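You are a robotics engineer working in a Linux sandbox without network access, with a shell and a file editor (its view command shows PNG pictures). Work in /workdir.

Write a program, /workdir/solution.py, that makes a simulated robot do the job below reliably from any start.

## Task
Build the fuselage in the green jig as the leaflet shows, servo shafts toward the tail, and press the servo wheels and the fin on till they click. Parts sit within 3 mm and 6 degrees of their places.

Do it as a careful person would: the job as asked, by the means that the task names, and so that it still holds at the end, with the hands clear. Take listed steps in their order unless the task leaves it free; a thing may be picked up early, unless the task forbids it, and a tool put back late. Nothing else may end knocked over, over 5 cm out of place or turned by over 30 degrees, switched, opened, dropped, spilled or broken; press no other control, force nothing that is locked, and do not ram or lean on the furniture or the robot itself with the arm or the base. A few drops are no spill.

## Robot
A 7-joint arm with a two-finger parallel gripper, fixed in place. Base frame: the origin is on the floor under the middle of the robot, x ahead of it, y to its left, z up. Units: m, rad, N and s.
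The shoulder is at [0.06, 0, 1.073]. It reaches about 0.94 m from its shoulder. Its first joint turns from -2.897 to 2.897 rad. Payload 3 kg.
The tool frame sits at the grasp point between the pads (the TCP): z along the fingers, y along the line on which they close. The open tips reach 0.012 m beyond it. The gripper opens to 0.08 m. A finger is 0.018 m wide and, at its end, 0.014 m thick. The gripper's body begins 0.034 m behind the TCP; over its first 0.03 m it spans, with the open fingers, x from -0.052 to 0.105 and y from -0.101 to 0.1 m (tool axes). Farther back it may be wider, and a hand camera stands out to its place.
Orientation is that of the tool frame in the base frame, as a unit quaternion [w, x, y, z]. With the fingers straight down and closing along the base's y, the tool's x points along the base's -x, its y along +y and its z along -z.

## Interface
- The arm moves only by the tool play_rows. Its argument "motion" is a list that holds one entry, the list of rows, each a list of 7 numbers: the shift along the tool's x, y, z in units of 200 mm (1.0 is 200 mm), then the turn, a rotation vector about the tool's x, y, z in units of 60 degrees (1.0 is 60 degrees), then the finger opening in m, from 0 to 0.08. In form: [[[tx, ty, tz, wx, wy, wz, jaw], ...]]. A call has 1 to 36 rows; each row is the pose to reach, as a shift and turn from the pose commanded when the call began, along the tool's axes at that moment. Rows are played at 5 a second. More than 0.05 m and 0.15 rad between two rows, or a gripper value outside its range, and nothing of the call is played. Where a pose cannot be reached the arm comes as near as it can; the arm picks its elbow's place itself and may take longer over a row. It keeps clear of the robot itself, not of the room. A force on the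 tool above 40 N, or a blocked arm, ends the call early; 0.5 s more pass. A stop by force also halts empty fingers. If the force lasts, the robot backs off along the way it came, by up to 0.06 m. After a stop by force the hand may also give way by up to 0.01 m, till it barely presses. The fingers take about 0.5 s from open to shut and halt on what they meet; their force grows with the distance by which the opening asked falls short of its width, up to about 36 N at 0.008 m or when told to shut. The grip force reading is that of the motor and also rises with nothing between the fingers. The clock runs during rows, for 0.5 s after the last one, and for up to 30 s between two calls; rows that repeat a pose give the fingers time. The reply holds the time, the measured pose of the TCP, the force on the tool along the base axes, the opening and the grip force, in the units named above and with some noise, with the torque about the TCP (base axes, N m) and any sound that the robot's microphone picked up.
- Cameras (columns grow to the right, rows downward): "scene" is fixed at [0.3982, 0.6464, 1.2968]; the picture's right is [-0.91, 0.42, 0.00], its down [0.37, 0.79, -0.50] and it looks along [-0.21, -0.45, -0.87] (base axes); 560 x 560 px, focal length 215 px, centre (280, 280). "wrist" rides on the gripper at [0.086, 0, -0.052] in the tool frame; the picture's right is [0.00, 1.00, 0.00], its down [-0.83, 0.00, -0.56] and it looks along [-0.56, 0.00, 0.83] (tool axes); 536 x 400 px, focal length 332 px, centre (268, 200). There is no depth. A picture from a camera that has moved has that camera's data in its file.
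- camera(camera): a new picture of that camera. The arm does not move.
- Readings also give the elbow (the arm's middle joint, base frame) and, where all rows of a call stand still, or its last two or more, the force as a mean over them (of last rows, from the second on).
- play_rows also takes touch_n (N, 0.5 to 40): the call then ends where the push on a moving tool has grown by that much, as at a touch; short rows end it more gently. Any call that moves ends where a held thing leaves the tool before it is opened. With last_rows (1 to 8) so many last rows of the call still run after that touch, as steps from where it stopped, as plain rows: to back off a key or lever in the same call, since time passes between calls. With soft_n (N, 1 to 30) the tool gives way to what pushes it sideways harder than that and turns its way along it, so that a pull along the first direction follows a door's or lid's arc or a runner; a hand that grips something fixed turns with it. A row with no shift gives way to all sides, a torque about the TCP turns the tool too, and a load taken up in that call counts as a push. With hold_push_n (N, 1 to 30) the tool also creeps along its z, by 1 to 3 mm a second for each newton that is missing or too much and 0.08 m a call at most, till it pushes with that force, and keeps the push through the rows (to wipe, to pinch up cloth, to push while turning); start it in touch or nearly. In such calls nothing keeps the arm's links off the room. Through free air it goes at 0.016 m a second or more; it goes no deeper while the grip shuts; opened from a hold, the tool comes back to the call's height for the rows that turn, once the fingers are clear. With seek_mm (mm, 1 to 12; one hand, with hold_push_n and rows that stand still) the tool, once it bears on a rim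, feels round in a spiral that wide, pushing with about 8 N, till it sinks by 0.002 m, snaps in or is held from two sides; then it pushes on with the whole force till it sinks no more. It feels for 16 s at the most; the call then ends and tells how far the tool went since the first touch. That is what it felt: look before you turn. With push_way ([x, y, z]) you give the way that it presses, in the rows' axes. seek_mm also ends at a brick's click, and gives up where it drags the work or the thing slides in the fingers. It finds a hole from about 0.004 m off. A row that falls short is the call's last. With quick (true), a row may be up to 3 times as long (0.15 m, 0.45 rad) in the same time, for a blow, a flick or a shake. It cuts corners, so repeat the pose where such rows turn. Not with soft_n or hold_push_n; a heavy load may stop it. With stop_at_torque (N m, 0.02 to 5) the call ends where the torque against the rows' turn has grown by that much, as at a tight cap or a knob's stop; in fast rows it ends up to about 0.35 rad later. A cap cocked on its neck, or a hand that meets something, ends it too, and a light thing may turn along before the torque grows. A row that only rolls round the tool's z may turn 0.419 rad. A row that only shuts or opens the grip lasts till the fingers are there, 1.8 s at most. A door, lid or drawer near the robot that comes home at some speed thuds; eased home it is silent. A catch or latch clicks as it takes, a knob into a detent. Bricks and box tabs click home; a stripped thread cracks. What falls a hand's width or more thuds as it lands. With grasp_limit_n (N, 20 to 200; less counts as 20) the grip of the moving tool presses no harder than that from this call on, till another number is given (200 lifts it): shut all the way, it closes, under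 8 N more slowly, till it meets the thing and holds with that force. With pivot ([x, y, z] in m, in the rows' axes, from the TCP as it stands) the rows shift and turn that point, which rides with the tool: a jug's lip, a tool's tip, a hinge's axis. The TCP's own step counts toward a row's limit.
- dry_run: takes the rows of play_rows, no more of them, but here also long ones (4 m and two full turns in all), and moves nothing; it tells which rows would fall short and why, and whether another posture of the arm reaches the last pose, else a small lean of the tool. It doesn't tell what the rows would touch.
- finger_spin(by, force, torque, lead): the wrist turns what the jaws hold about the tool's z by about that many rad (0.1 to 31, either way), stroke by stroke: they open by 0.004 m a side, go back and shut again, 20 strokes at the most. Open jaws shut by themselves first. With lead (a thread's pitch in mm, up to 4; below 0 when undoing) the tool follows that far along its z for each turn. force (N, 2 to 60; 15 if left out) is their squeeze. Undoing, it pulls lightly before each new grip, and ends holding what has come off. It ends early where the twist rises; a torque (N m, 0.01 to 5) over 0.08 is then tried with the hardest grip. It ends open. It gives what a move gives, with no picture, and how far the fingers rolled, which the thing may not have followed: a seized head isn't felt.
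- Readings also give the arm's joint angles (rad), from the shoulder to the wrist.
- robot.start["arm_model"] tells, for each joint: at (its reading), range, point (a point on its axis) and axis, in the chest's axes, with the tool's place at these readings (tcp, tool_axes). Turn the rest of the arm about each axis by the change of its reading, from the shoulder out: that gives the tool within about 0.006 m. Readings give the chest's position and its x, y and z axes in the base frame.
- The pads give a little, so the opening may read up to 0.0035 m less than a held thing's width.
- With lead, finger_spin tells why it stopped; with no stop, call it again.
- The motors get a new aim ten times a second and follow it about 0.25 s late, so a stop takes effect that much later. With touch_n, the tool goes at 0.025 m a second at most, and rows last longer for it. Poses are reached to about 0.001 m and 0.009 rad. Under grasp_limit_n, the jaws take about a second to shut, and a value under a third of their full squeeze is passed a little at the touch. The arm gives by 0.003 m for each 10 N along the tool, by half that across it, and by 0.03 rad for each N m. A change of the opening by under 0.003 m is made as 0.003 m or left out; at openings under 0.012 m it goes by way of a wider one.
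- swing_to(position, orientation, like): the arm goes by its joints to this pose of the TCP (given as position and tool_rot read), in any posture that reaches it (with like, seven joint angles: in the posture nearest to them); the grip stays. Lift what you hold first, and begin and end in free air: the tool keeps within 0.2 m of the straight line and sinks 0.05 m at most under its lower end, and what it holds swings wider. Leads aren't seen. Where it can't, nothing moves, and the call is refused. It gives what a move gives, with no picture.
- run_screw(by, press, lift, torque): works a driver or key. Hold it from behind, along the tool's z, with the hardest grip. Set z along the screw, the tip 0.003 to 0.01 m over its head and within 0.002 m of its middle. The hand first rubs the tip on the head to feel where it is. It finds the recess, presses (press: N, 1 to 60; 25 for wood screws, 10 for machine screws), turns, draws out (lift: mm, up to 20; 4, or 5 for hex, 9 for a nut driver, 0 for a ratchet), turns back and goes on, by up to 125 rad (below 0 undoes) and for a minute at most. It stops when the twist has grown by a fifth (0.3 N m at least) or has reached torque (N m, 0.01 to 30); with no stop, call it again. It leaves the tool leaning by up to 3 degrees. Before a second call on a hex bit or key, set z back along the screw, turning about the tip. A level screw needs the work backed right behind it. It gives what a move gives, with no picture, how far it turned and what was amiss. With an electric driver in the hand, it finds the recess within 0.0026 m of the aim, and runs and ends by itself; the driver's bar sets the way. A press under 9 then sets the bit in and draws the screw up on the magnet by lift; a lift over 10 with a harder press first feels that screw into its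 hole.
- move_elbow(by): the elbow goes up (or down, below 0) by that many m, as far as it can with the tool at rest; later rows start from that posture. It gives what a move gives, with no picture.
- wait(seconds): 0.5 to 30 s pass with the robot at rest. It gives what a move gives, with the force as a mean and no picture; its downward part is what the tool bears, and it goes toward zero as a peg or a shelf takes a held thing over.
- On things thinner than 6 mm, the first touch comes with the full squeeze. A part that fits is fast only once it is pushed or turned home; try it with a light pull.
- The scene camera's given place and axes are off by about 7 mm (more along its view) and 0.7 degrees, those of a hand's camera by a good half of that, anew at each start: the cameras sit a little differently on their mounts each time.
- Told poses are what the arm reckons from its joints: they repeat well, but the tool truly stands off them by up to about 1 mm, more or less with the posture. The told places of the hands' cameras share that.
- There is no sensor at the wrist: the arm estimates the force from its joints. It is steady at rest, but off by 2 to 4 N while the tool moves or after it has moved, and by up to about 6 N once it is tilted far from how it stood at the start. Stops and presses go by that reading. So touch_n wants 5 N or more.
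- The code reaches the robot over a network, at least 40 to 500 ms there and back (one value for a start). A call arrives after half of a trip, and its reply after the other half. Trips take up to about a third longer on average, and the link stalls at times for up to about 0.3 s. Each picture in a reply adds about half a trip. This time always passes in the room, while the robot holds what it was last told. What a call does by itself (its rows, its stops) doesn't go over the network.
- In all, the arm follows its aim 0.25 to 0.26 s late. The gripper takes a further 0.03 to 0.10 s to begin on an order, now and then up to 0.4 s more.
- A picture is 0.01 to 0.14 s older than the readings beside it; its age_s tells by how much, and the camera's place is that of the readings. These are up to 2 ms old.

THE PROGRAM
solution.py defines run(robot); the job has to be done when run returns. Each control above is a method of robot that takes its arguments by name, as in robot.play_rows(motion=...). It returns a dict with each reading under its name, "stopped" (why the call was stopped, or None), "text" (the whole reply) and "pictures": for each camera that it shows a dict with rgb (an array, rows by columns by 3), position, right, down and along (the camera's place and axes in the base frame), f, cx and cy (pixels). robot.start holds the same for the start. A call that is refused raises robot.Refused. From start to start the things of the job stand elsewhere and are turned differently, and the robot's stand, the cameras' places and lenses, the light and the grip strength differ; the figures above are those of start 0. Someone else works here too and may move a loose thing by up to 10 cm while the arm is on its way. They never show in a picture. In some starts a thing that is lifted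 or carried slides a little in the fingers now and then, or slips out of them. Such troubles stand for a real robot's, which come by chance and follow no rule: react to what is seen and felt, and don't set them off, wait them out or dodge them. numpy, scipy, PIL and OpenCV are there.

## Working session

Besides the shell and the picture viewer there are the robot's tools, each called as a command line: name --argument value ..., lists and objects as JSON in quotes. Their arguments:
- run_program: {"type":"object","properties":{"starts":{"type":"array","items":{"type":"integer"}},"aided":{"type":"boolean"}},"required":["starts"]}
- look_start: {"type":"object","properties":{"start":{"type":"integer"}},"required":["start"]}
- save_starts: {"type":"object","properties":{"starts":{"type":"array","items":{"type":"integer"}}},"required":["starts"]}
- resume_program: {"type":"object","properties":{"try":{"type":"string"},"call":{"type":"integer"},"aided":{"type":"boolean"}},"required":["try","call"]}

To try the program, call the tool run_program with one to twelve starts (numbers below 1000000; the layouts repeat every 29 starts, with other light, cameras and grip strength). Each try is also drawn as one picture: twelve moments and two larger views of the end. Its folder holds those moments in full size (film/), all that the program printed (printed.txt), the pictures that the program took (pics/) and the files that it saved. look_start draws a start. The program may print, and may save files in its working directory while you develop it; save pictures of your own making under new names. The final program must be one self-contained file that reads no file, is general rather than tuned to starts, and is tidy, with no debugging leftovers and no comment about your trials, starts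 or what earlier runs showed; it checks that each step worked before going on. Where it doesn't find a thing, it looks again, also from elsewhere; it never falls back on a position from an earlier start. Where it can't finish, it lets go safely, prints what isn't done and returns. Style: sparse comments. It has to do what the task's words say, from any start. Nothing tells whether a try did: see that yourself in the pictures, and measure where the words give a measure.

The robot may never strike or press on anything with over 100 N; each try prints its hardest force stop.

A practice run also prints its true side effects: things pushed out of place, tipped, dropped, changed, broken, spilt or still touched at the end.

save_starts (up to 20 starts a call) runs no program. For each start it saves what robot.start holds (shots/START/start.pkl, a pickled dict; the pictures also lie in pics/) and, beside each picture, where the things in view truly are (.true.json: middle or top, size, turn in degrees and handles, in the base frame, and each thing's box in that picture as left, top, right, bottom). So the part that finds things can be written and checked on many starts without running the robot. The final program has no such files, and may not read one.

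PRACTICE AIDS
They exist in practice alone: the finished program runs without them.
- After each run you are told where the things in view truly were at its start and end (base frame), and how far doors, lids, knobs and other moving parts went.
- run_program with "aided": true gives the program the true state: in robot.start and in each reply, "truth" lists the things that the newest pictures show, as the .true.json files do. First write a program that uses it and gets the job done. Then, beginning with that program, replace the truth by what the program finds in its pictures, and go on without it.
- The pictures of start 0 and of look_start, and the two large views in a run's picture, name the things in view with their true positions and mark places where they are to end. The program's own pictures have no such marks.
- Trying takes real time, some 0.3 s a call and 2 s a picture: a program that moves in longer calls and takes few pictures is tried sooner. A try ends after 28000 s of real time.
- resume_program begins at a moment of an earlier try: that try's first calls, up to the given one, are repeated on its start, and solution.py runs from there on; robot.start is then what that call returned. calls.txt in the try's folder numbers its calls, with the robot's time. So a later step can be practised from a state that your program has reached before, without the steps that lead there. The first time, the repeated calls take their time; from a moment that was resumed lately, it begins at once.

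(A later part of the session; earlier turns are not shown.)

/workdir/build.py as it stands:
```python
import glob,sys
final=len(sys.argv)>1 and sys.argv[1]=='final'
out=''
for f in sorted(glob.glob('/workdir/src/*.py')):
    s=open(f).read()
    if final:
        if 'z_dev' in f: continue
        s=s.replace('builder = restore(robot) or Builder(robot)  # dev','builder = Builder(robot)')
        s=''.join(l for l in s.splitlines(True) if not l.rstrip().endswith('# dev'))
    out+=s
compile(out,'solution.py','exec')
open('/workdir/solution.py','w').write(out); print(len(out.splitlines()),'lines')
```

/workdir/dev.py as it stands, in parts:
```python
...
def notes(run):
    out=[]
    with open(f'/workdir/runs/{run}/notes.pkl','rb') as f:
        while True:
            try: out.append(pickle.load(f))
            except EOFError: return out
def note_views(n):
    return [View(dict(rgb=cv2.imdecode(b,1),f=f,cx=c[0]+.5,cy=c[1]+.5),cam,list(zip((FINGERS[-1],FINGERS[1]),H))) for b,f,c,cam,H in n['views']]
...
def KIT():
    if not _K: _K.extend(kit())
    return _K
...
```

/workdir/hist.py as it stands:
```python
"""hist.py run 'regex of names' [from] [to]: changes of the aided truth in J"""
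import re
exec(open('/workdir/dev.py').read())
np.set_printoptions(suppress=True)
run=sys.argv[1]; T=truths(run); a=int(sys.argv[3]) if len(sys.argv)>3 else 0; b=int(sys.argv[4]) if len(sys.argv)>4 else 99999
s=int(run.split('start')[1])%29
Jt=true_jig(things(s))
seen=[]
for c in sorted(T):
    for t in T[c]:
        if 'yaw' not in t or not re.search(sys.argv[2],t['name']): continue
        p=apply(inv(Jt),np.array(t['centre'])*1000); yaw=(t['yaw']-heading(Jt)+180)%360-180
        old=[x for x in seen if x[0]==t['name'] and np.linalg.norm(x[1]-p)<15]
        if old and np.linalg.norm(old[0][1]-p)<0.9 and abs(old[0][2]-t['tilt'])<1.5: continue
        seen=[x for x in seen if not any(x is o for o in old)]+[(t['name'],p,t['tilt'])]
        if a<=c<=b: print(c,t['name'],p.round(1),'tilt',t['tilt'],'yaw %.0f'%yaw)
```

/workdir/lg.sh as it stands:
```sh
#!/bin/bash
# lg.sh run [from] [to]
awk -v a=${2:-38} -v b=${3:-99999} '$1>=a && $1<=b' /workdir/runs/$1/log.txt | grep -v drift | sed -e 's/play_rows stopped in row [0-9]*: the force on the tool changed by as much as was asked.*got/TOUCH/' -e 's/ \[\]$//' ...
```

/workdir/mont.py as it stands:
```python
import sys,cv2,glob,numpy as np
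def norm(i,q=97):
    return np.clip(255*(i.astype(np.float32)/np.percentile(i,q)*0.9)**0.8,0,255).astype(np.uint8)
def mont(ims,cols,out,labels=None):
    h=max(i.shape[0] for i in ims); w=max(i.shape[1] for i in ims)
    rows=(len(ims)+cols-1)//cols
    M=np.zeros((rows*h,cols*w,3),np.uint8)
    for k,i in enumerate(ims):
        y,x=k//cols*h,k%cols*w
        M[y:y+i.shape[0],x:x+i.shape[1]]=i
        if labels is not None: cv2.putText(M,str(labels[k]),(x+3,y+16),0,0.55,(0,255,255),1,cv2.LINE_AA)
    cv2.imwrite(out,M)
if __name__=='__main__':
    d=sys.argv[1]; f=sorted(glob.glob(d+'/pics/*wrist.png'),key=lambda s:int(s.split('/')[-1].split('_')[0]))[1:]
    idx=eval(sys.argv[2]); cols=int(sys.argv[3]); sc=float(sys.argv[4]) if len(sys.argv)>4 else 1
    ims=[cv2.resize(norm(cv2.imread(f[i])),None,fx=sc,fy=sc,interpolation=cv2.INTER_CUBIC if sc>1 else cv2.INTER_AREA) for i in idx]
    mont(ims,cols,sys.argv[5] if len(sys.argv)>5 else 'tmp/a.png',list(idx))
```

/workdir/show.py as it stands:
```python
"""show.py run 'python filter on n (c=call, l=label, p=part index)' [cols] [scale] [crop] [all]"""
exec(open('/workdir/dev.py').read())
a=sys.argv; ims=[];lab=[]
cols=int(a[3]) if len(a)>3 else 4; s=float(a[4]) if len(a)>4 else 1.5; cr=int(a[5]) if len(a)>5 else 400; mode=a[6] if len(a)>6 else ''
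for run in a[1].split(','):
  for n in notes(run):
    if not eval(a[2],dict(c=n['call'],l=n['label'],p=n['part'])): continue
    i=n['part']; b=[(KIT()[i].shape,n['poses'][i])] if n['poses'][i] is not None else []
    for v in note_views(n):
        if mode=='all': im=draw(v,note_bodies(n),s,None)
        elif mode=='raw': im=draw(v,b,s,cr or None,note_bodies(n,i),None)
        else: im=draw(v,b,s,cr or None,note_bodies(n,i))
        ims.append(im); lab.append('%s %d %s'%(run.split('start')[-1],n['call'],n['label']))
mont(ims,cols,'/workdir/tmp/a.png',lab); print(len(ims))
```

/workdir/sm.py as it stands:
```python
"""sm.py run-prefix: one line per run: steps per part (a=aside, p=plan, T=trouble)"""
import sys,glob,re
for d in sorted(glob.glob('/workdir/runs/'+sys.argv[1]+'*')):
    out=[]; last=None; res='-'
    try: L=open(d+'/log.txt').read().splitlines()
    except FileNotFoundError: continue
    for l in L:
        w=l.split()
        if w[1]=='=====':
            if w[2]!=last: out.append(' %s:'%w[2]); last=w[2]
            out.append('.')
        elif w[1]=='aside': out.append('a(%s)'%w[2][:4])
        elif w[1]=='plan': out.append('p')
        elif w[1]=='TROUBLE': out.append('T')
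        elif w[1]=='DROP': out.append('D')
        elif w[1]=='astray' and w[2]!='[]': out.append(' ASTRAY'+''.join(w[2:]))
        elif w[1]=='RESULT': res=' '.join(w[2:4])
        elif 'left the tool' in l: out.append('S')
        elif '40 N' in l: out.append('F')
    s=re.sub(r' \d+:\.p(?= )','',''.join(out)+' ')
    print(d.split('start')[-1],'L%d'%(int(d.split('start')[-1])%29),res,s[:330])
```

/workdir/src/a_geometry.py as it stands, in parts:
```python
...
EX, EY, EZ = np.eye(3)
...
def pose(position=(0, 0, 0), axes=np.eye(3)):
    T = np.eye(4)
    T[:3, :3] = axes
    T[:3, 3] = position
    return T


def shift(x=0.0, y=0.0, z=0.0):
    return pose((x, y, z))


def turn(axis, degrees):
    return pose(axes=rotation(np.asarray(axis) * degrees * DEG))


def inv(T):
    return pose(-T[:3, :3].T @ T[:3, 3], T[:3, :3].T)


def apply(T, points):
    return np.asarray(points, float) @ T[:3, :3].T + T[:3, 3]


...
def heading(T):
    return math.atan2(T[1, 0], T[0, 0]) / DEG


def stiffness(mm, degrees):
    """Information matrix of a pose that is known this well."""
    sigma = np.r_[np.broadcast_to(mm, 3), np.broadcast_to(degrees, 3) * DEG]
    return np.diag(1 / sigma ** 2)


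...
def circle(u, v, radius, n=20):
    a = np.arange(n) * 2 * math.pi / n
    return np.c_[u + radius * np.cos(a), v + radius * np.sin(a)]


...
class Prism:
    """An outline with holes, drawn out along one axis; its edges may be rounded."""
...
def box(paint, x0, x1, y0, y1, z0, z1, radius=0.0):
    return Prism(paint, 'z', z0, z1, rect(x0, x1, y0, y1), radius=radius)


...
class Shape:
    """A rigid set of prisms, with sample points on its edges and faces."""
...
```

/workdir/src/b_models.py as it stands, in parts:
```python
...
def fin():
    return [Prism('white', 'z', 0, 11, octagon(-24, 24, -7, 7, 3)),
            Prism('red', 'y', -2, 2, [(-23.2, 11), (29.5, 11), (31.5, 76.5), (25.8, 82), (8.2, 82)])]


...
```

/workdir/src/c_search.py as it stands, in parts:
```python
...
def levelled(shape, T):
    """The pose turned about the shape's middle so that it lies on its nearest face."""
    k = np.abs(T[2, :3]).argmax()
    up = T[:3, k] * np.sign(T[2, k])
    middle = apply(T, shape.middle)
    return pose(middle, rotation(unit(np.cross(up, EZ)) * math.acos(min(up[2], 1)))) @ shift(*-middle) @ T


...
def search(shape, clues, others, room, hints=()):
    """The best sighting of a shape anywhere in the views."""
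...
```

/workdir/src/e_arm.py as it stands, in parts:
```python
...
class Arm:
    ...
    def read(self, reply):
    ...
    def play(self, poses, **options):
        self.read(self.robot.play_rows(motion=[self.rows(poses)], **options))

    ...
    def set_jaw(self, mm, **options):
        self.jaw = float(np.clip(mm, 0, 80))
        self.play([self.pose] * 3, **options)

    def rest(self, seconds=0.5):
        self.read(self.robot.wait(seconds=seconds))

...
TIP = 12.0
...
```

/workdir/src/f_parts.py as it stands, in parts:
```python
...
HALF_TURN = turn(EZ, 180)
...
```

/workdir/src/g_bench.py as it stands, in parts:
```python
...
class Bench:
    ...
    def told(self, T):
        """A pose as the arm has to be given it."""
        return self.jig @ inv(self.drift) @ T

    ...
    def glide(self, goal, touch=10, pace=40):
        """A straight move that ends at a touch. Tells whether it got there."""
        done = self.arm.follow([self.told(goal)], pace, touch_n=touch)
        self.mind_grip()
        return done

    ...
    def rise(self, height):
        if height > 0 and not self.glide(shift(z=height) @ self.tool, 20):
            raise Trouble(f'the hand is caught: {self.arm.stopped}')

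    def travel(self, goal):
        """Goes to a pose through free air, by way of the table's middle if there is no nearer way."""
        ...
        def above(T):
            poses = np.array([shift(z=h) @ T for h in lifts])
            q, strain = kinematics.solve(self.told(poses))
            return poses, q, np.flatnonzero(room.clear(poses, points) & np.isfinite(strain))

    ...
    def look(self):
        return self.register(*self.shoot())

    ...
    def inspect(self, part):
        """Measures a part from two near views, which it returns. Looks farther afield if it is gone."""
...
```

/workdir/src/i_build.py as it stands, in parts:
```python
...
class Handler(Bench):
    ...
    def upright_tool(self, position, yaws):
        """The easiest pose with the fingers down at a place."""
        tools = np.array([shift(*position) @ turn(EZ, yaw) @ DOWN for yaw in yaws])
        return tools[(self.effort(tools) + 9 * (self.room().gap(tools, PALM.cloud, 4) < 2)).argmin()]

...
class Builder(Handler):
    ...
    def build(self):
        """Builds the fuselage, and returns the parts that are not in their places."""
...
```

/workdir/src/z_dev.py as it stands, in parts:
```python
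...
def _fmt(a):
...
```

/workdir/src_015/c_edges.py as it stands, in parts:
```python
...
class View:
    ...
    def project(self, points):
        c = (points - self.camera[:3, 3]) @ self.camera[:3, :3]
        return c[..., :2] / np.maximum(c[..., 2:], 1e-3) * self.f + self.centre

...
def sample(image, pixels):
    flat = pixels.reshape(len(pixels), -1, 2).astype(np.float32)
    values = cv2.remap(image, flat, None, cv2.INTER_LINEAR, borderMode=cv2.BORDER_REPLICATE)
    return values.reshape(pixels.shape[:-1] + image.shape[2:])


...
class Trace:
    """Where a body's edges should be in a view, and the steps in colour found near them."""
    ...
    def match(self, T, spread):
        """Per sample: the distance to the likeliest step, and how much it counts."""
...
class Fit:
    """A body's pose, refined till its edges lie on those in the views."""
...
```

View /workdir/tmp/a.png

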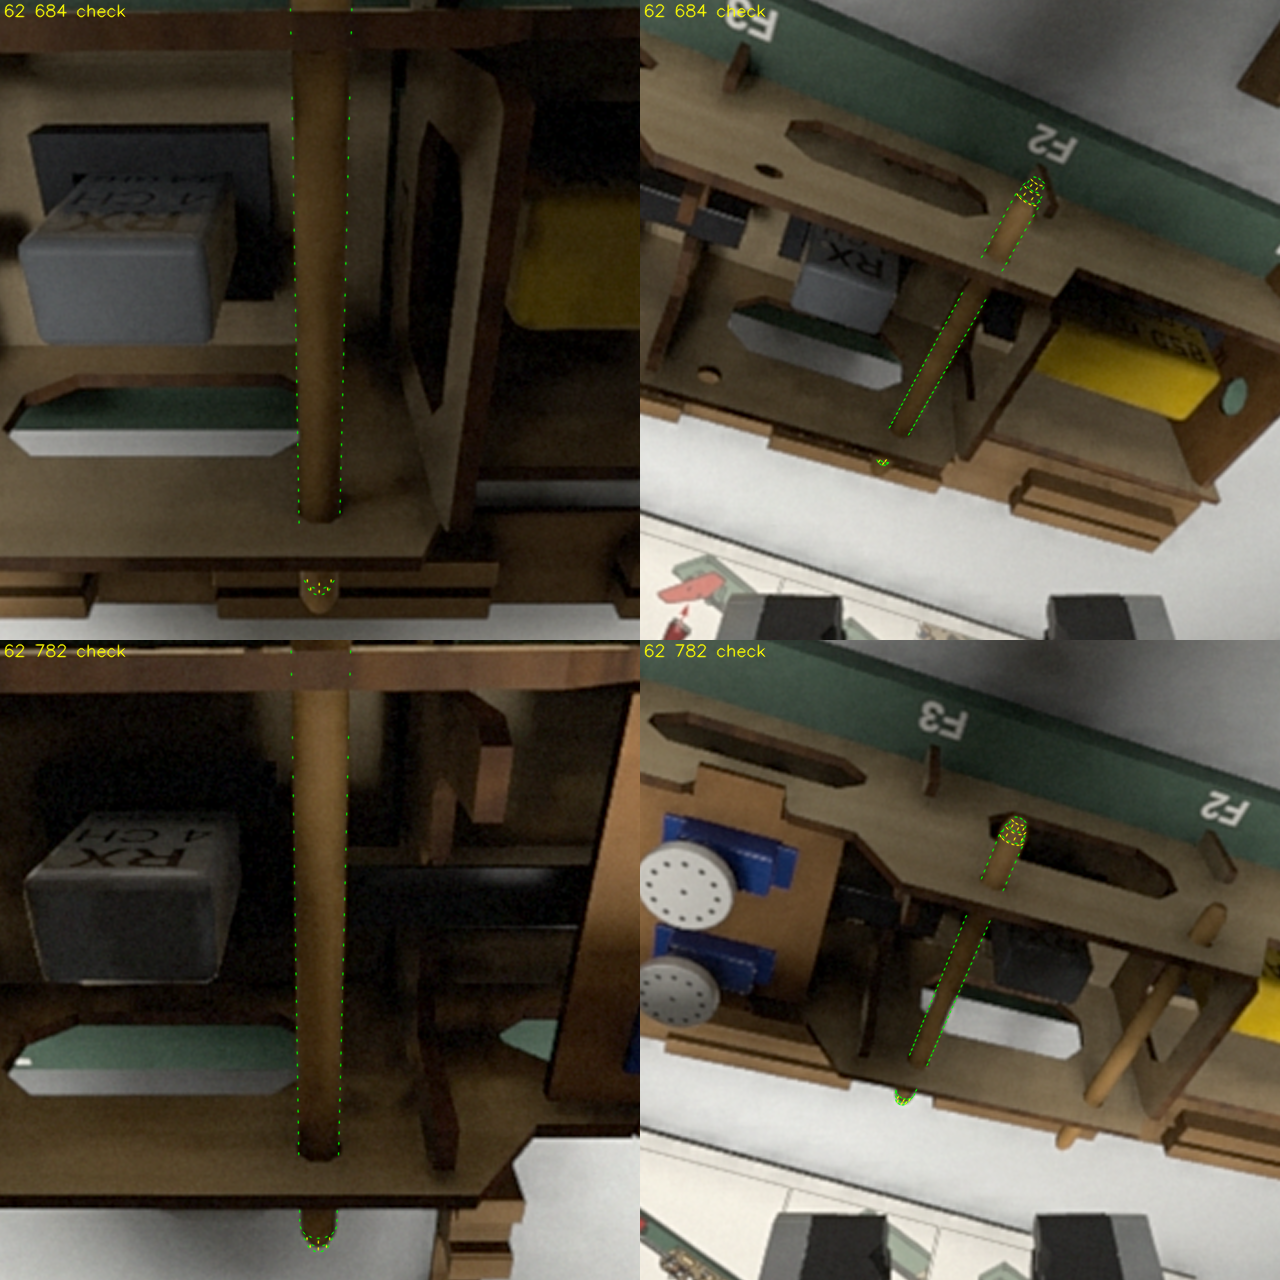

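```bash
cd /workdir && for d in runs/020*; do awk -v d=${d: -2} '/=====/{p=$4 $5} /in hand True/{print d,p,$0}' $d/log.txt; done; W=140 ./lg.sh 020_start66 1 9999 | grep -B7 "TROUBLE" | grep -v firm; W=140 ./lg.sh 020_start60 1 9999 | grep -B5 "TROUBLE";  W=140 ./lg.sh 020_start59 1191 1199; W=140 ./lg.sh 020_start65 1 9999 | grep -m1 -B9 "TROUBLE"
```

```text
58 hatchclock 900 in hand True [-0.9 0.4 -2.9|0.2 1.2 0.5]
59 servoplate 732 in hand True [0.2 0.1 -0.7|0.2 -2.3 -0.3]
60 servoplate 458 in hand True [-0.5 -0.3 -2.2|-0.6 2.2 0.1]
60 servoclock 490 in hand True [-0.3 -0.2 3.1|-0.1 -0.1 0.2]
61 batteryclock 79 in hand True [-1.8 -0.1 4.7|-0.0 -0.3 0.2]
61 windowformer 187 in hand True [-0.1 -0.1 7.2|-0.0 -0.2 -0.0]
62 hatchclock 1239 in hand True [-1.0 0.2 0.2|-0.5 2.1 -0.3]
62 hatchclock 1635 in hand True [-1.0 -0.2 -3.3|-0.3 0.3 0.5]
62 hatchclock 1737 in hand True [-0.9 0.2 -4.2|-1.2 0.5 1.2]
64 servoclock 489 in hand True [-0.2 -0.1 3.8|-0.2 0.2 0.4]
68 receiverclock 121 in hand True [-3.8 -0.0 17.4|0.1 -0.8 -0.1]
69 hatchclock 891 in hand True [0.2 0.4 13.9|0.2 0.2 0.2]
522 centre [-.3, 1.0, 0]
526 ===== 10 servo clock 1083.30 cpu 63.19 real 725.95
532 find servo (224.5 18.0 61.2|-.2 -.3 .2) .41 .53
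533 ===== 11 servo clock 1099.30 cpu 64.21 real 733.68
539 find servo (684.8 -166.4 5.9|107.7 0 90.0) .43 .61
539 aside servo (-20.0 -215.0 16.7|0 0 8.0) (0 9.3 4.4|90.0 40.0 180.0) 32 46.00 46.00 False 8.74
542 !! play_rows TOUCH 
542 TROUBLE something is in the way: stopped in row 3: the force on the tool changed by as much as was asked; the commanded pose now lies on
--
613 find servo wheel (586.1 -117.1 4.0|132.3 0 0) .83 .95
613 plan servo wheel (230.5 17.0 74.0|0 0 0) (0 0 13.2|-30.0 0 180.0) 21 30.00 35.00 False 1.56
618 pre-grasp .81 .97 [.1 .1 .3|.2 .8 0]
620 !! play_rows TOUCH 
620 down True 16.33 [-2.2, -3.0, 0] [-.2 -.6 -1.0|.1 .4 0]
621 !! play_rows the force on the tool passed its limit at 40 N (the readings are from  
622 gripped 22.60 21 [-.6, -2.6, -2.2] [.1 -1.2 -.5|-.2 .2 -.1]
623 TROUBLE the grip on the servo wheel failed 
1082 ===== 15 dowel clock 2120.30 cpu 114.17 real 1497.96
1088 find dowel (163.0 -2.8 71.8|.1 8.1 .2) .57 .72
1092 pre-grasp .49 .59 [-.1 -.4 -1.0|-.9 0 .2]
1094 down False 82.90 [-.8, -1.5, .1] [.1 -.1 .5|.1 .3 .1]
1096 gripped .00 6 [-1.0, -1.5, 2.8] [.4 -.3 2.0|.1 .3 .1]
1097 TROUBLE the grip on the dowel failed 
1191 plan hatch (39.3 0 61.0|0 0 0) (0 0 16.0|0 0 180.0) 36 50.00 50.00 False .25
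1196 pre-grasp .47 .55 [-.1 0 2.9|1.3 .2 .4]
1198 down False 24.08 [.1, -1.7, 6.8] [.3 1.2 2.6|-.4 .2 .2]
1198 TROUBLE the fingers met something by the hatch 
414 find servo plate (478.5 3.4 17.3|-5.8 -.2 0) .63 .87
424 squared 252 0 65.90 [-.2, .6, 3.3]
437 squared 39 0 65.90 [-.7, -.2, 2.1]
439 plan servo plate (225.0 0 60.5|0 0 0) (-5.6 0 13.0|0 15.0 180.0) 73 80.00 80.00 False 3.40
445 pre-grasp .66 .84 [.4 .1 -.3|.2 -.9 -.1]
447 !! play_rows TOUCH 
447 down True 31.75 [-.8, -.4, 4.1] [.2 .6 1.9|-.3 -.2 0]
448 !! play_rows the force on the tool passed its limit at 40 N (the readings are from  
449 gripped 67.60 73 [-1.5, -1.6, 1.5] [.3 .5 2.7|-.2 -.2 0]
450 TROUBLE the grip on the servo plate failed 
```

```bash
cd /workdir && python3 show.py 020_start59,020_start62 "p==16 and (1160<c<1197 and l!='sight' and 'x' or 1725<c<1738)" 4 1.6 400 && python3 hist.py 020_start59 hatch 1150 1199; W=140 ./lg.sh 020_start59 1157 1165; W=140 ./lg.sh 020_start62 1716 1738 | grep -E "find|pre-|down|gripped|in hand"
```

```text
6
1150 nose hatch [ -65.7 -125.7   54. ] tilt 1 yaw 33
1151 nose hatch [ -65.  -126.4   54. ] tilt 1 yaw 33
1153 nose hatch [ -64.3 -125.7   29. ] tilt 2 yaw 32
1154 nose hatch [ -65. -125.   18.] tilt 2 yaw 32
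1156 nose hatch [ -64.3 -125.7   18. ] tilt 6 yaw 32
1198 nose hatch [ -65.7 -124.3   18. ] tilt 0 yaw 32
1199 nose hatch [ -64.3 -125.7   18. ] tilt 6 yaw 32
1157 ===== 16 hatch clock 1871.40 cpu 102.39 real 1595.22
1164 find hatch (-65.2 -125.1 5.2|31.4 -.1 -.2) .39 .40
1723 find hatch (39.5 3.2 55.0|-.5 -.9 5.7) .44 .65
1727 pre-grasp .55 .56 [.3 -.8 -.1|-1.7 .6 .3]
1729 down False 79.24 [.9, -1.2, -.1] [-.1 .1 .3|-.1 .1 .2]
1731 gripped 35.70 36 [.8, .1, -.7] [.1 .1 .4|.1 -.1 .2]
1737 in hand True [-.9 .2 -4.2|-1.2 .5 1.2]
```

View /workdir/tmp/a.png

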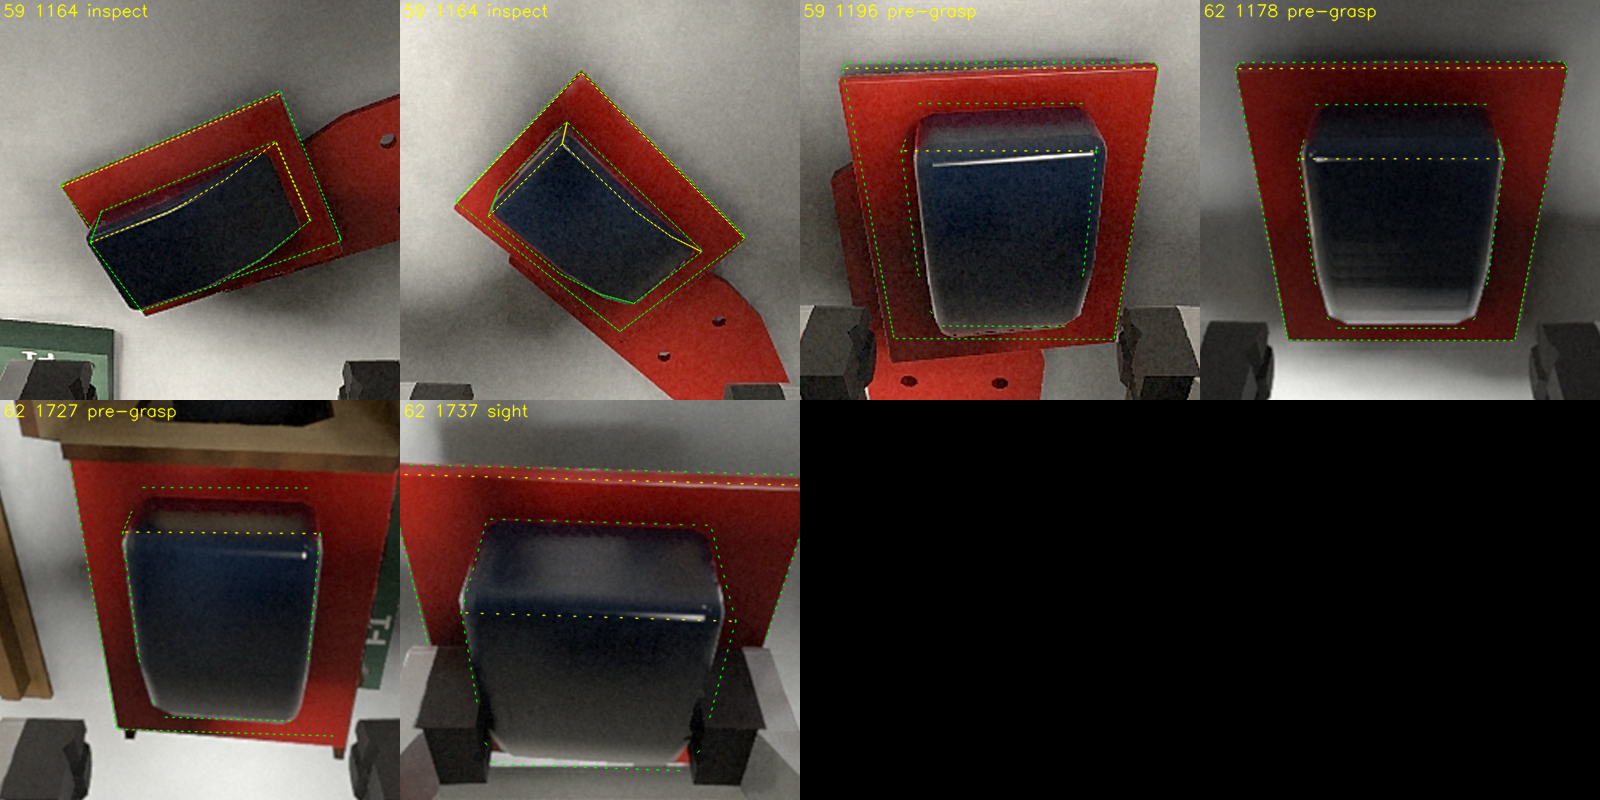

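```bash
cd /workdir && cat > tmp/hf.py <<'EOF'
exec(open('/workdir/dev.py').read())
data=[]
for r in (58,60,62,63,66,68,69):
    N=[n for n in notes('020_start%d'%r) if n['part']==16 and n['label'] in('inspect','pre-grasp') and abs(n['poses'][16][2,3]-5)<1.5]
    for a,b in zip(N,N[1:]):
        if a['label']=='inspect' and b['label']=='pre-grasp' and b['call']-a['call']<45 and len(data)<9 and sum(d[2]==r for d in data)<2:
            T=levelled(KIT()[16].shape,b['poses'][16]); T[2,3]=5
            data.append((T,note_views(a)+note_views(b),r))
print(len(data))
base=Shape([box('red', -42.5, 42.5, -32.5, 32.5, 0, 3, 0.4)])
data=[(Fit(base,T,v,[(KIT()[16].shape,T)][:0],stiffness((2,2,.1),(.1,.1,3)),(4,2.5)).pose,v) for T,v,r in data]
def mk(p):
    x0,x1,x2,top,x3,x4,z4,z0,w,r=p
    return Shape([box('red', -42.5, 42.5, -32.5, 32.5, 0, 3, 0.4), Prism('navy','y',-w,w,[(x0,3),(x1,3),(x2,top),(x3,top),(x4,z4),(x0,z0)],radius=r)])
def sc(p):
    sh=mk(p); s=n=0
    for T,V in data:
        for v in V:
            t=Trace(v,sh,T); t.search(2.5); t.match(T,0.9); m=t.paint=='navy'; s+=t.weight[m]@t.fit[m]; n+=t.weight[m].sum()
    return s/n
p=np.array([-35,35,35,23,3,-16,16.5,4.5,18,1.5]); best=sc(p); print(best)
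for step in (1.5,0.7,0.7,0.3):
    for k in range(len(p)):
        for d in (-step,step):
            while True:
                q=p.copy(); q[k]+=d
                if q[9]<0 or q[7]<3.2: break
                s=sc(q)
                if s>best+1e-4: best,p=s,q
                else: break
    print(best,p.round(1))
EOF
export OMP_NUM_THREADS=1 PYTHONWARNINGS=ignore; time python3 tmp/hf.py
```

```text
9
0.26825132162106635
0.42559302604576427 [-32.   35.   35.   21.5   7.5  -7.   16.5   4.5  18.    1.5]
0.4916946491890654 [-32.   35.   35.7  20.8   7.5  -7.7  16.5   5.2  17.3   0.8]
0.515128775616576 [-32.   34.3  35.7  20.8   6.1 -10.5  16.5   5.2  17.3   0.8]
0.5184650904580759 [-32.   34.3  35.7  20.8   6.4 -10.8  16.5   5.2  17.3   1.1]
real	0m7.748s
user	0m7.345s
sys	0m0.325s
```

```bash
cd /workdir && cat > tmp/hf2.py <<'EOF'
exec(open('/workdir/tmp/hf.py').read().split('def mk')[0])
ims=[]
for T,V in data:
    for v in V:
        e=apply(inv(T),v.camera[:3,3]); f=abs(e[1])/np.linalg.norm(e); s=np.sign(e[1])
        if f>0.38:
            X,Z=np.meshgrid(np.arange(-45,45,1/7),np.arange(30,-4,-1/7))
            im=norm(sample(v.rgb,v.project(apply(T,np.dstack([X,np.full(X.shape,s*18),Z]))))[...,::-1]).copy()
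            im=(255*(im/255.)**0.6).astype(np.uint8)
            for x in range(-40,41,10): cv2.line(im,((x+45)*7,0),((x+45)*7,12),(0,255,0),1); cv2.line(im,((x+45)*7,180),((x+45)*7,196),(0,255,0),1)
            for z in (3,10,15,20,25):
                for x in range(0,630,21): cv2.circle(im,(x,(30-z)*7),0,(0,255,255),-1)
            ims.append((f,im))
ims=[i for f,i in sorted(ims,key=lambda a:-a[0])][:8]
cv2.imwrite('/workdir/tmp/a.png',np.vstack([np.hstack(ims[i:i+2]) for i in range(0,len(ims)-1,2)]))
EOF
export OMP_NUM_THREADS=1 PYTHONWARNINGS=ignore; python3 tmp/hf2.py && echo ok
```

```text
9
ok
```

View /workdir/tmp/a.png

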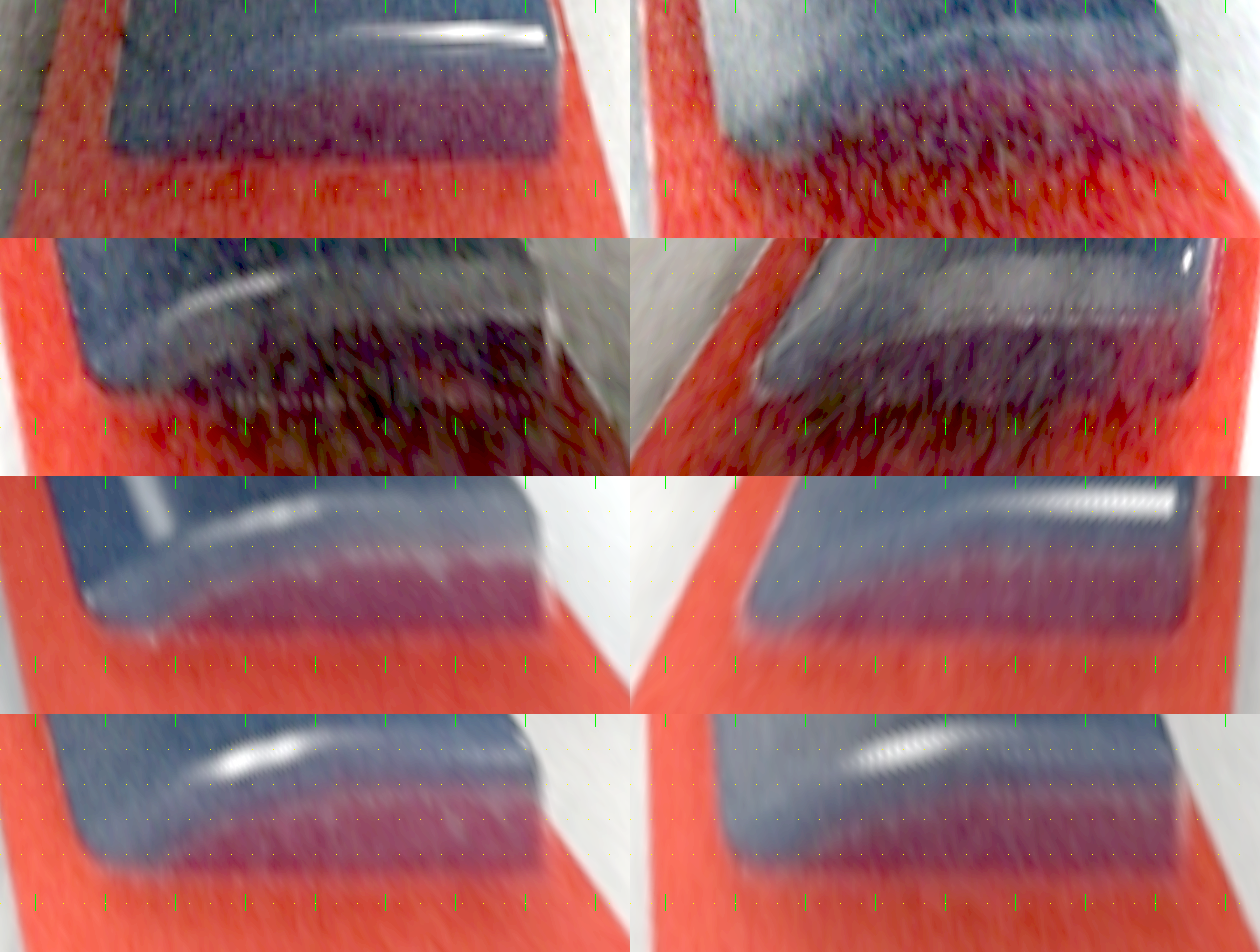

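```bash
cd /workdir && cat > tmp/hf3.py <<'EOF'
exec(open('/workdir/tmp/hf.py').read().split('p=np.array')[0])
for init in ([-33,33.5,33.5,22,3,-16,16.5,5,17.5,3],[-33,34,34,23,3,-16,16.5,6,18,4],[-32,33,33,21,3,-14,16.5,6,17,2],[-33,34,34,21,3,-14,16,6,17,3]):
  p=np.array(init,float); best=sc(p); b0=best
  for step in (0.7,0.7,0.3,0.3):
    for k in [(0,),(1,2),(3,),(4,),(5,),(6,),(7,),(8,),(9,)]:
        for d in (-step,step):
            while True:
                q=p.copy(); q[list(k)]+=d
                if q[9]<0 or q[7]<3.2: break
                s=sc(q)
                if s>best+1e-4: best,p=s,q
                else: break
  print('%.3f %.3f'%(b0,best),p.round(1))
EOF
export OMP_NUM_THREADS=1 PYTHONWARNINGS=ignore; python3 tmp/hf3.py
```

```text
9
0.432 0.492 [-32.3  33.5  33.5  22.3   4.4 -16.3  16.5   5.   17.5   3.6]
0.348 0.567 [-32.   35.4  35.4  22.7   4.4 -16.7  16.5   5.3  17.3   3.3]
0.391 0.547 [-31.6  35.1  35.1  22.7   3.2 -16.1  16.5   5.7  17.    2. ]
0.288 0.551 [-31.9  35.   35.   22.5   3.7 -16.5  16.    5.3  17.    1.9]
```

```bash
cd /workdir && W=150 ./lg.sh 020_start65 450 645 | grep -vE "squared|find|=====|TROUBLE again" | head -36; python3 hist.py 020_start65 plate;  python3 show.py 020_start65 "p==9 and c<450" 3 1.6 480 raw
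```

```text
450 TROUBLE the grip on the servo plate failed 
484 plan servo plate (225.0 0 60.5|0 0 0) (5.6 0 13.0|0 -15.0 180.0) 73 80.00 80.00 False 3.74
490 pre-grasp .67 .72 [-.1 0 -.2|.1 -.5 0]
492 !! play_rows TOUCH 
492 down True 32.07 [-2.1, -1.5, 2.8] [-.2 -.7 2.0|0 0 -.3]
493 !! play_rows the force on the tool passed its limit at 40 N (the readings are from  
494 gripped 25.40 73 [-2.8, -2.3, 4.1] [-.3 4.7 2.5|-.3 -.1 0]
495 TROUBLE the grip on the servo plate failed 
529 plan servo plate (225.0 0 60.5|0 0 0) (-5.6 0 13.0|0 15.0 180.0) 73 80.00 80.00 False 4.90
535 pre-grasp .68 .85 [.2 .1 -.2|0 -.9 0]
537 !! play_rows TOUCH 
537 down True 31.77 [-1.1, -1.2, 3.5] [.3 .6 1.8|-.1 -.1 -.1]
539 gripped 25.40 73 [-9.8, -6.5, 9.2] [.5 -4.3 2.6|.5 0 -.1]
540 TROUBLE the grip on the servo plate failed 
574 plan servo plate (225.0 0 60.5|0 0 0) (5.6 0 13.0|0 -15.0 180.0) 73 80.00 80.00 False 5.24
580 pre-grasp .69 .75 [-.1 .1 -.2|-.1 -.8 -.1]
582 !! play_rows TOUCH 
582 down True 32.19 [-1.8, -.9, 2.9] [-.5 -.7 1.9|.3 0 .1]
583 !! play_rows the force on the tool passed its limit at 40 N (the readings are from  
584 gripped 30.70 73 [-5.0, -1.5, 5.7] [-1.2 2.0 2.0|-.3 .1 .3]
585 TROUBLE the grip on the servo plate failed 
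619 plan servo plate (225.0 0 60.5|0 0 0) (.5 0 14.1|0 -35.0 180.0) 73 80.00 80.00 False 5.83
625 pre-grasp .64 .80 [-.1 0 0|0 .1 0]
627 !! play_rows TOUCH 
627 down True 31.47 [-2.3, -2.9, 1.6] [.3 -.3 .5|0 0 0]
629 gripped 71.60 73 [-2.3, -3.7, 2.2] [.1 .1 .5|0 -.5 .1]
630 !! play_rows TOUCH 
630 TROUBLE the servo plate slipped out of the fingers 
631 !! play_rows TOUCH 
632 !! play_rows TOUCH 
633 !! play_rows TOUCH 
635 !! play_rows TOUCH 
635 TROUBLE the hand is caught: stopped in row 1: the force on the tool changed by as much as was asked; the commanded pose now lies on the row's line
636 !! play_rows TOUCH 
637 !! play_rows TOUCH 
638 !! play_rows TOUCH 
1 servo plate [478.1   3.7  17. ] tilt 1 yaw 174
3
```

View /workdir/tmp/a.png

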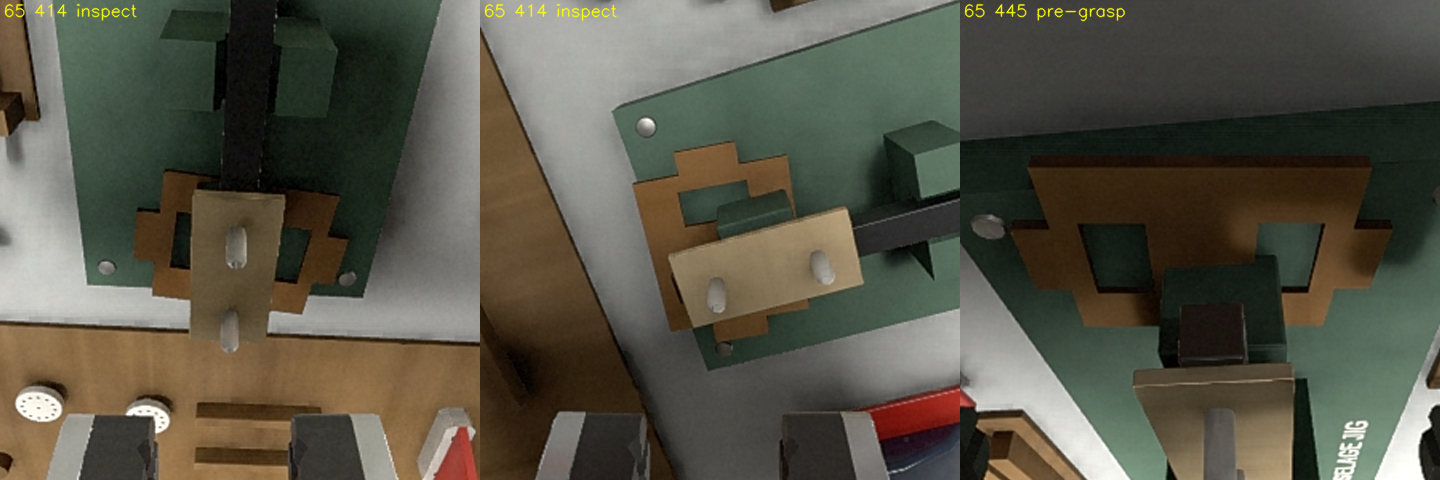

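```bash
cd /workdir
sed -i "s|^compile(out|if len(sys.argv)>1 and not final: out+=open(sys.argv[1]).read()\ncompile(out|" build.py
ls runs/020_start65/state* | head -2
cat > tmp/p.py <<'EOF'
def dev_build(b):
    part=b.parts[9]; views=b.inspect(part)
    P=part.pose if part.pose[0,0]>0 else part.pose@HALF_TURN
    P=P if P[2,2]>0 else P@turn(EX,180)
    print(_fmt(P))
    tool=b.upright_tool(apply(P,(22,0,0))*(1,1,0)+(0,0,16.7+TIP),(heading(P),heading(P)+180))
    b.arm.set_jaw(64); b.travel(shift(z=30)@tool); b.look(); b.glide(shift(z=8)@tool); b.glide(tool,8,2)
    print('down',_fmt(b.tool),b.arm.force); b.arm.set_jaw(0); b.arm.rest(); print('w',b.arm.width,b.arm.force)
    for k in range(8):
        b.glide(shift(x=6)@b.tool,30,1); b.arm.rest(); print(k,_fmt(b.tool),b.arm.width,b.arm.force,bool(b.arm.stopped))
        if b.arm.width<50: break
    b.arm.set_jaw(64); b.rise(30); b.look()
    return True
EOF
python3 build.py tmp/p.py
```

```text
runs/020_start65/state0037.pkl
runs/020_start65/state0063.pkl
2313 lines
```

resume_program --try "020_start65" --call 37 --aided true

```text
start 65: the program ran to its end; ended at 116 s after 27 calls; force stops 0; side effects: none; picture: runs/021_start65/film.png
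truly, at the start (base frame, m): forked former middle [0.292, 0.641, 0.781], turned 45.0 degrees; firewall middle [0.371, 0.562, 0.772], turned 45.0 degrees; low former middle [0.45, 0.483, 0.768], turned 45.0 degrees; window former middle [0.529, 0.404, 0.781], turned 45.0 degrees; nose hatch middle [0.624, 0.342, 0.754], turned -45.0 degrees; wing dowel middle [0.433, 0.182, 0.759], turned 45.0 degrees; wing dowel middle [0.461, 0.21, 0.759], turned 45.0 degrees; fuselage side middle [0.171, 0.334, 0.779], turned -45.0 degrees; fuselage side middle [0.203, 0.366, 0.779], turned -45.0 degrees; tail boom middle [0.225, 0.502, 0.77], turned -60.0 degrees; tailplane middle [0.388, 0.106, 0.754], turned 43.0 degrees; micro servo middle [0.502, 0.137, 0.756], turned -129.0 degrees; micro servo middle [0.469, -0.011, 0.756], turned -103.0 degrees; small battery middle [0.653, 0.06, 0.76], turned -159.0 degrees; receiver middle [0.818, 0.383, 0.761], turned -40.0 degrees; servo plate middle [0.569, 0.221, 0.757], turned 129.0 degrees
truly, at the end (base frame, m): forked former middle [0.292, 0.641, 0.781], turned 45.0 degrees; firewall middle [0.371, 0.562, 0.772], turned 45.0 degrees; low former middle [0.45, 0.483, 0.768], turned 45.0 degrees; window former middle [0.529, 0.404, 0.781], turned 45.0 degrees; nose hatch middle [0.624, 0.342, 0.754], turned -45.0 degrees; wing dowel middle [0.433, 0.182, 0.759], turned 45.0 degrees; wing dowel middle [0.461, 0.21, 0.759], turned 45.0 degrees; fuselage side middle [0.171, 0.334, 0.779], turned -45.0 degrees; fuselage side middle [0.203, 0.366, 0.779], turned -45.0 degrees; tail boom middle [0.225, 0.502, 0.77], turned -60.0 degrees; tailplane middle [0.388, 0.106, 0.754], turned 43.0 degrees; micro servo middle [0.502,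 0.137, 0.756], turned -129.0 degrees; micro servo middle [0.469, -0.011, 0.756], turned -103.0 degrees; receiver middle [0.818, 0.383, 0.761], turned -40.0 degrees; servo plate middle [0.57, 0.221, 0.757], turned 130.0 degrees; servo wheel middle [0.578, 0.091, 0.748], turned -67.0 degrees
(478.5 3.5 16.9|-5.9 -0.7 0.2)
down (500.4 1.2 29.0|-6.1 0.3 179.8) [0.  1.4 3.6]
w 56.5 [-0.9 -0.3  4.1]
0 (501.1 1.6 29.0|-5.9 0.7 179.5) 56.5 [-9.7  9.6  2.5] False
1 (502.3 1.5 28.4|-5.5 1.2 179.7) 56.5 [-20.   15.    6.8] False
2 (509.5 1.0 27.9|-5.6 1.0 179.3) 56.5 [-16.5  13.6   4.6] False
3 (525.2 1.5 29.2|-6.2 0.5 179.7) 0.0 [-1.8 -0.5  1.4] False
```

```bash
cd /workdir && cat > tmp/p.py <<'EOF'
def dev_build(b):
    part=b.parts[9]; views=b.inspect(part)
    P=part.pose if part.pose[0,0]>0 else part.pose@HALF_TURN
    P=P if P[2,2]>0 else P@turn(EX,180)
    tool=b.upright_tool(apply(P,(-26-9-3,0,0))*(1,1,0)+(0,0,16.6+TIP),(heading(P),heading(P)+180))
    b.arm.set_jaw(38); b.travel(shift(z=30)@tool); b.look(); b.glide(shift(z=8)@tool); b.glide(tool,8,2)
    b.arm.rest(); print('down',_fmt(b.tool),b.arm.force)
    way=list(map(float,P[:3,0]@b.tool[:3,:3]))
    for k in range(6):
        b.arm.play([b.arm.pose]*36,hold_push_n=30,push_way=way); print(k,_fmt(b.tool),b.arm.width,b.arm.force,b.arm.stopped)
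    for k in range(6):
        b.arm.play([b.told(shift(x=1)@b.tool)]*30); print(k,_fmt(b.tool),b.arm.width,b.arm.force,bool(b.arm.stopped))
        if b.arm.stopped: break
    b.glide(shift(x=-10)@b.tool,40); b.rise(30); b.inspect(part); print(_fmt(part.pose))
    return True
EOF
python3 build.py tmp/p.py
```

```text
2315 lines
```

resume_program --try "020_start65" --call 37 --aided true

```text
start 65: the program ran to its end; ended at 200 s after 35 calls; force stops 0; side effects: none; picture: runs/022_start65/film.png
truly, at the start (base frame, m): forked former middle [0.292, 0.641, 0.781], turned 45.0 degrees; firewall middle [0.371, 0.562, 0.772], turned 45.0 degrees; low former middle [0.45, 0.483, 0.768], turned 45.0 degrees; window former middle [0.529, 0.404, 0.781], turned 45.0 degrees; nose hatch middle [0.624, 0.342, 0.754], turned -45.0 degrees; wing dowel middle [0.433, 0.182, 0.759], turned 45.0 degrees; wing dowel middle [0.461, 0.21, 0.759], turned 45.0 degrees; fuselage side middle [0.171, 0.334, 0.779], turned -45.0 degrees; fuselage side middle [0.203, 0.366, 0.779], turned -45.0 degrees; tail boom middle [0.225, 0.502, 0.77], turned -60.0 degrees; tailplane middle [0.388, 0.106, 0.754], turned 43.0 degrees; micro servo middle [0.502, 0.137, 0.756], turned -129.0 degrees; micro servo middle [0.469, -0.011, 0.756], turned -103.0 degrees; small battery middle [0.653, 0.06, 0.76], turned -159.0 degrees; receiver middle [0.818, 0.383, 0.761], turned -40.0 degrees; servo plate middle [0.569, 0.221, 0.757], turned 129.0 degrees
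truly, at the end (base frame, m): forked former middle [0.292, 0.641, 0.781], turned 45.0 degrees; firewall middle [0.371, 0.562, 0.772], turned 45.0 degrees; low former middle [0.45, 0.483, 0.768], turned 45.0 degrees; window former middle [0.529, 0.404, 0.781], turned 45.0 degrees; nose hatch middle [0.624, 0.342, 0.754], turned -45.0 degrees; wing dowel middle [0.433, 0.182, 0.759], turned 45.0 degrees; wing dowel middle [0.461, 0.21, 0.759], turned 45.0 degrees; fuselage side middle [0.171, 0.334, 0.779], turned -45.0 degrees; fuselage side middle [0.203, 0.366, 0.779], turned -45.0 degrees; tail boom middle [0.225, 0.502, 0.77], turned -60.0 degrees; tailplane middle [0.388, 0.106, 0.754], turned 43.0 degrees; micro servo middle [0.502, 0.137, 0.756], turned -129.0 degrees; micro servo middle [0.469, -0.011, 0.756], turned -103.0 degrees; receiver middle [0.818, 0.383, 0.761], turned -40.0 degrees; servo plate middle [0.573, 0.217, 0.757], turned 130.0 degrees; servo wheel middle [0.578, 0.091, 0.748], turned -67.0 degrees
down (441.4 7.2 28.3|-6.0 -0.3 -179.9) [-0.6  1.7  3.8]
0 (445.0 6.5 28.5|-5.5 0.5 180.0) 38.199999999999996 [-21.7  20.5   6.4] None
1 (445.5 6.4 28.4|-5.4 0.5 180.0) 38.199999999999996 [-21.1  20.9   6.3] None
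2 (446.1 6.6 28.3|-5.2 0.5 -179.9) 38.199999999999996 [-18.2  21.6   5.4] None
3 (446.6 6.7 28.3|-5.2 0.5 -179.9) 38.199999999999996 [-22.   21.6   6.4] None
4 (446.9 6.4 28.2|-5.2 0.5 -179.9) 38.199999999999996 [-19.2  23.    5.5] None
5 (447.4 6.4 28.2|-5.2 0.5 -179.9) 38.199999999999996 [-19.3  23.1   5.6] None
0 (448.1 6.3 28.3|-5.2 0.5 -179.9) 38.199999999999996 [-21.4  21.4   6.4] False
1 (448.5 6.3 28.3|-5.2 0.6 -180.0) 38.199999999999996 [-22.1  23.2   6.4] False
2 (449.0 6.2 28.2|-5.1 0.6 -180.0) 38.199999999999996 [-22.9  25.    6.5] False
3 (449.4 6.2 28.2|-5.1 0.6 -180.0) 38.199999999999996 [-22.8  25.1   6.5] False
4 (449.6 6.2 28.2|-5.1 0.7 -179.9) 38.199999999999996 [-26.2  25.6   7.4] False
5 (450.1 6.2 28.2|-5.1 0.7 -179.9) 38.199999999999996 [-26.1  25.6   7.5] False
(484.4 3.3 17.4|-5.3 -0.2 0.0)
```

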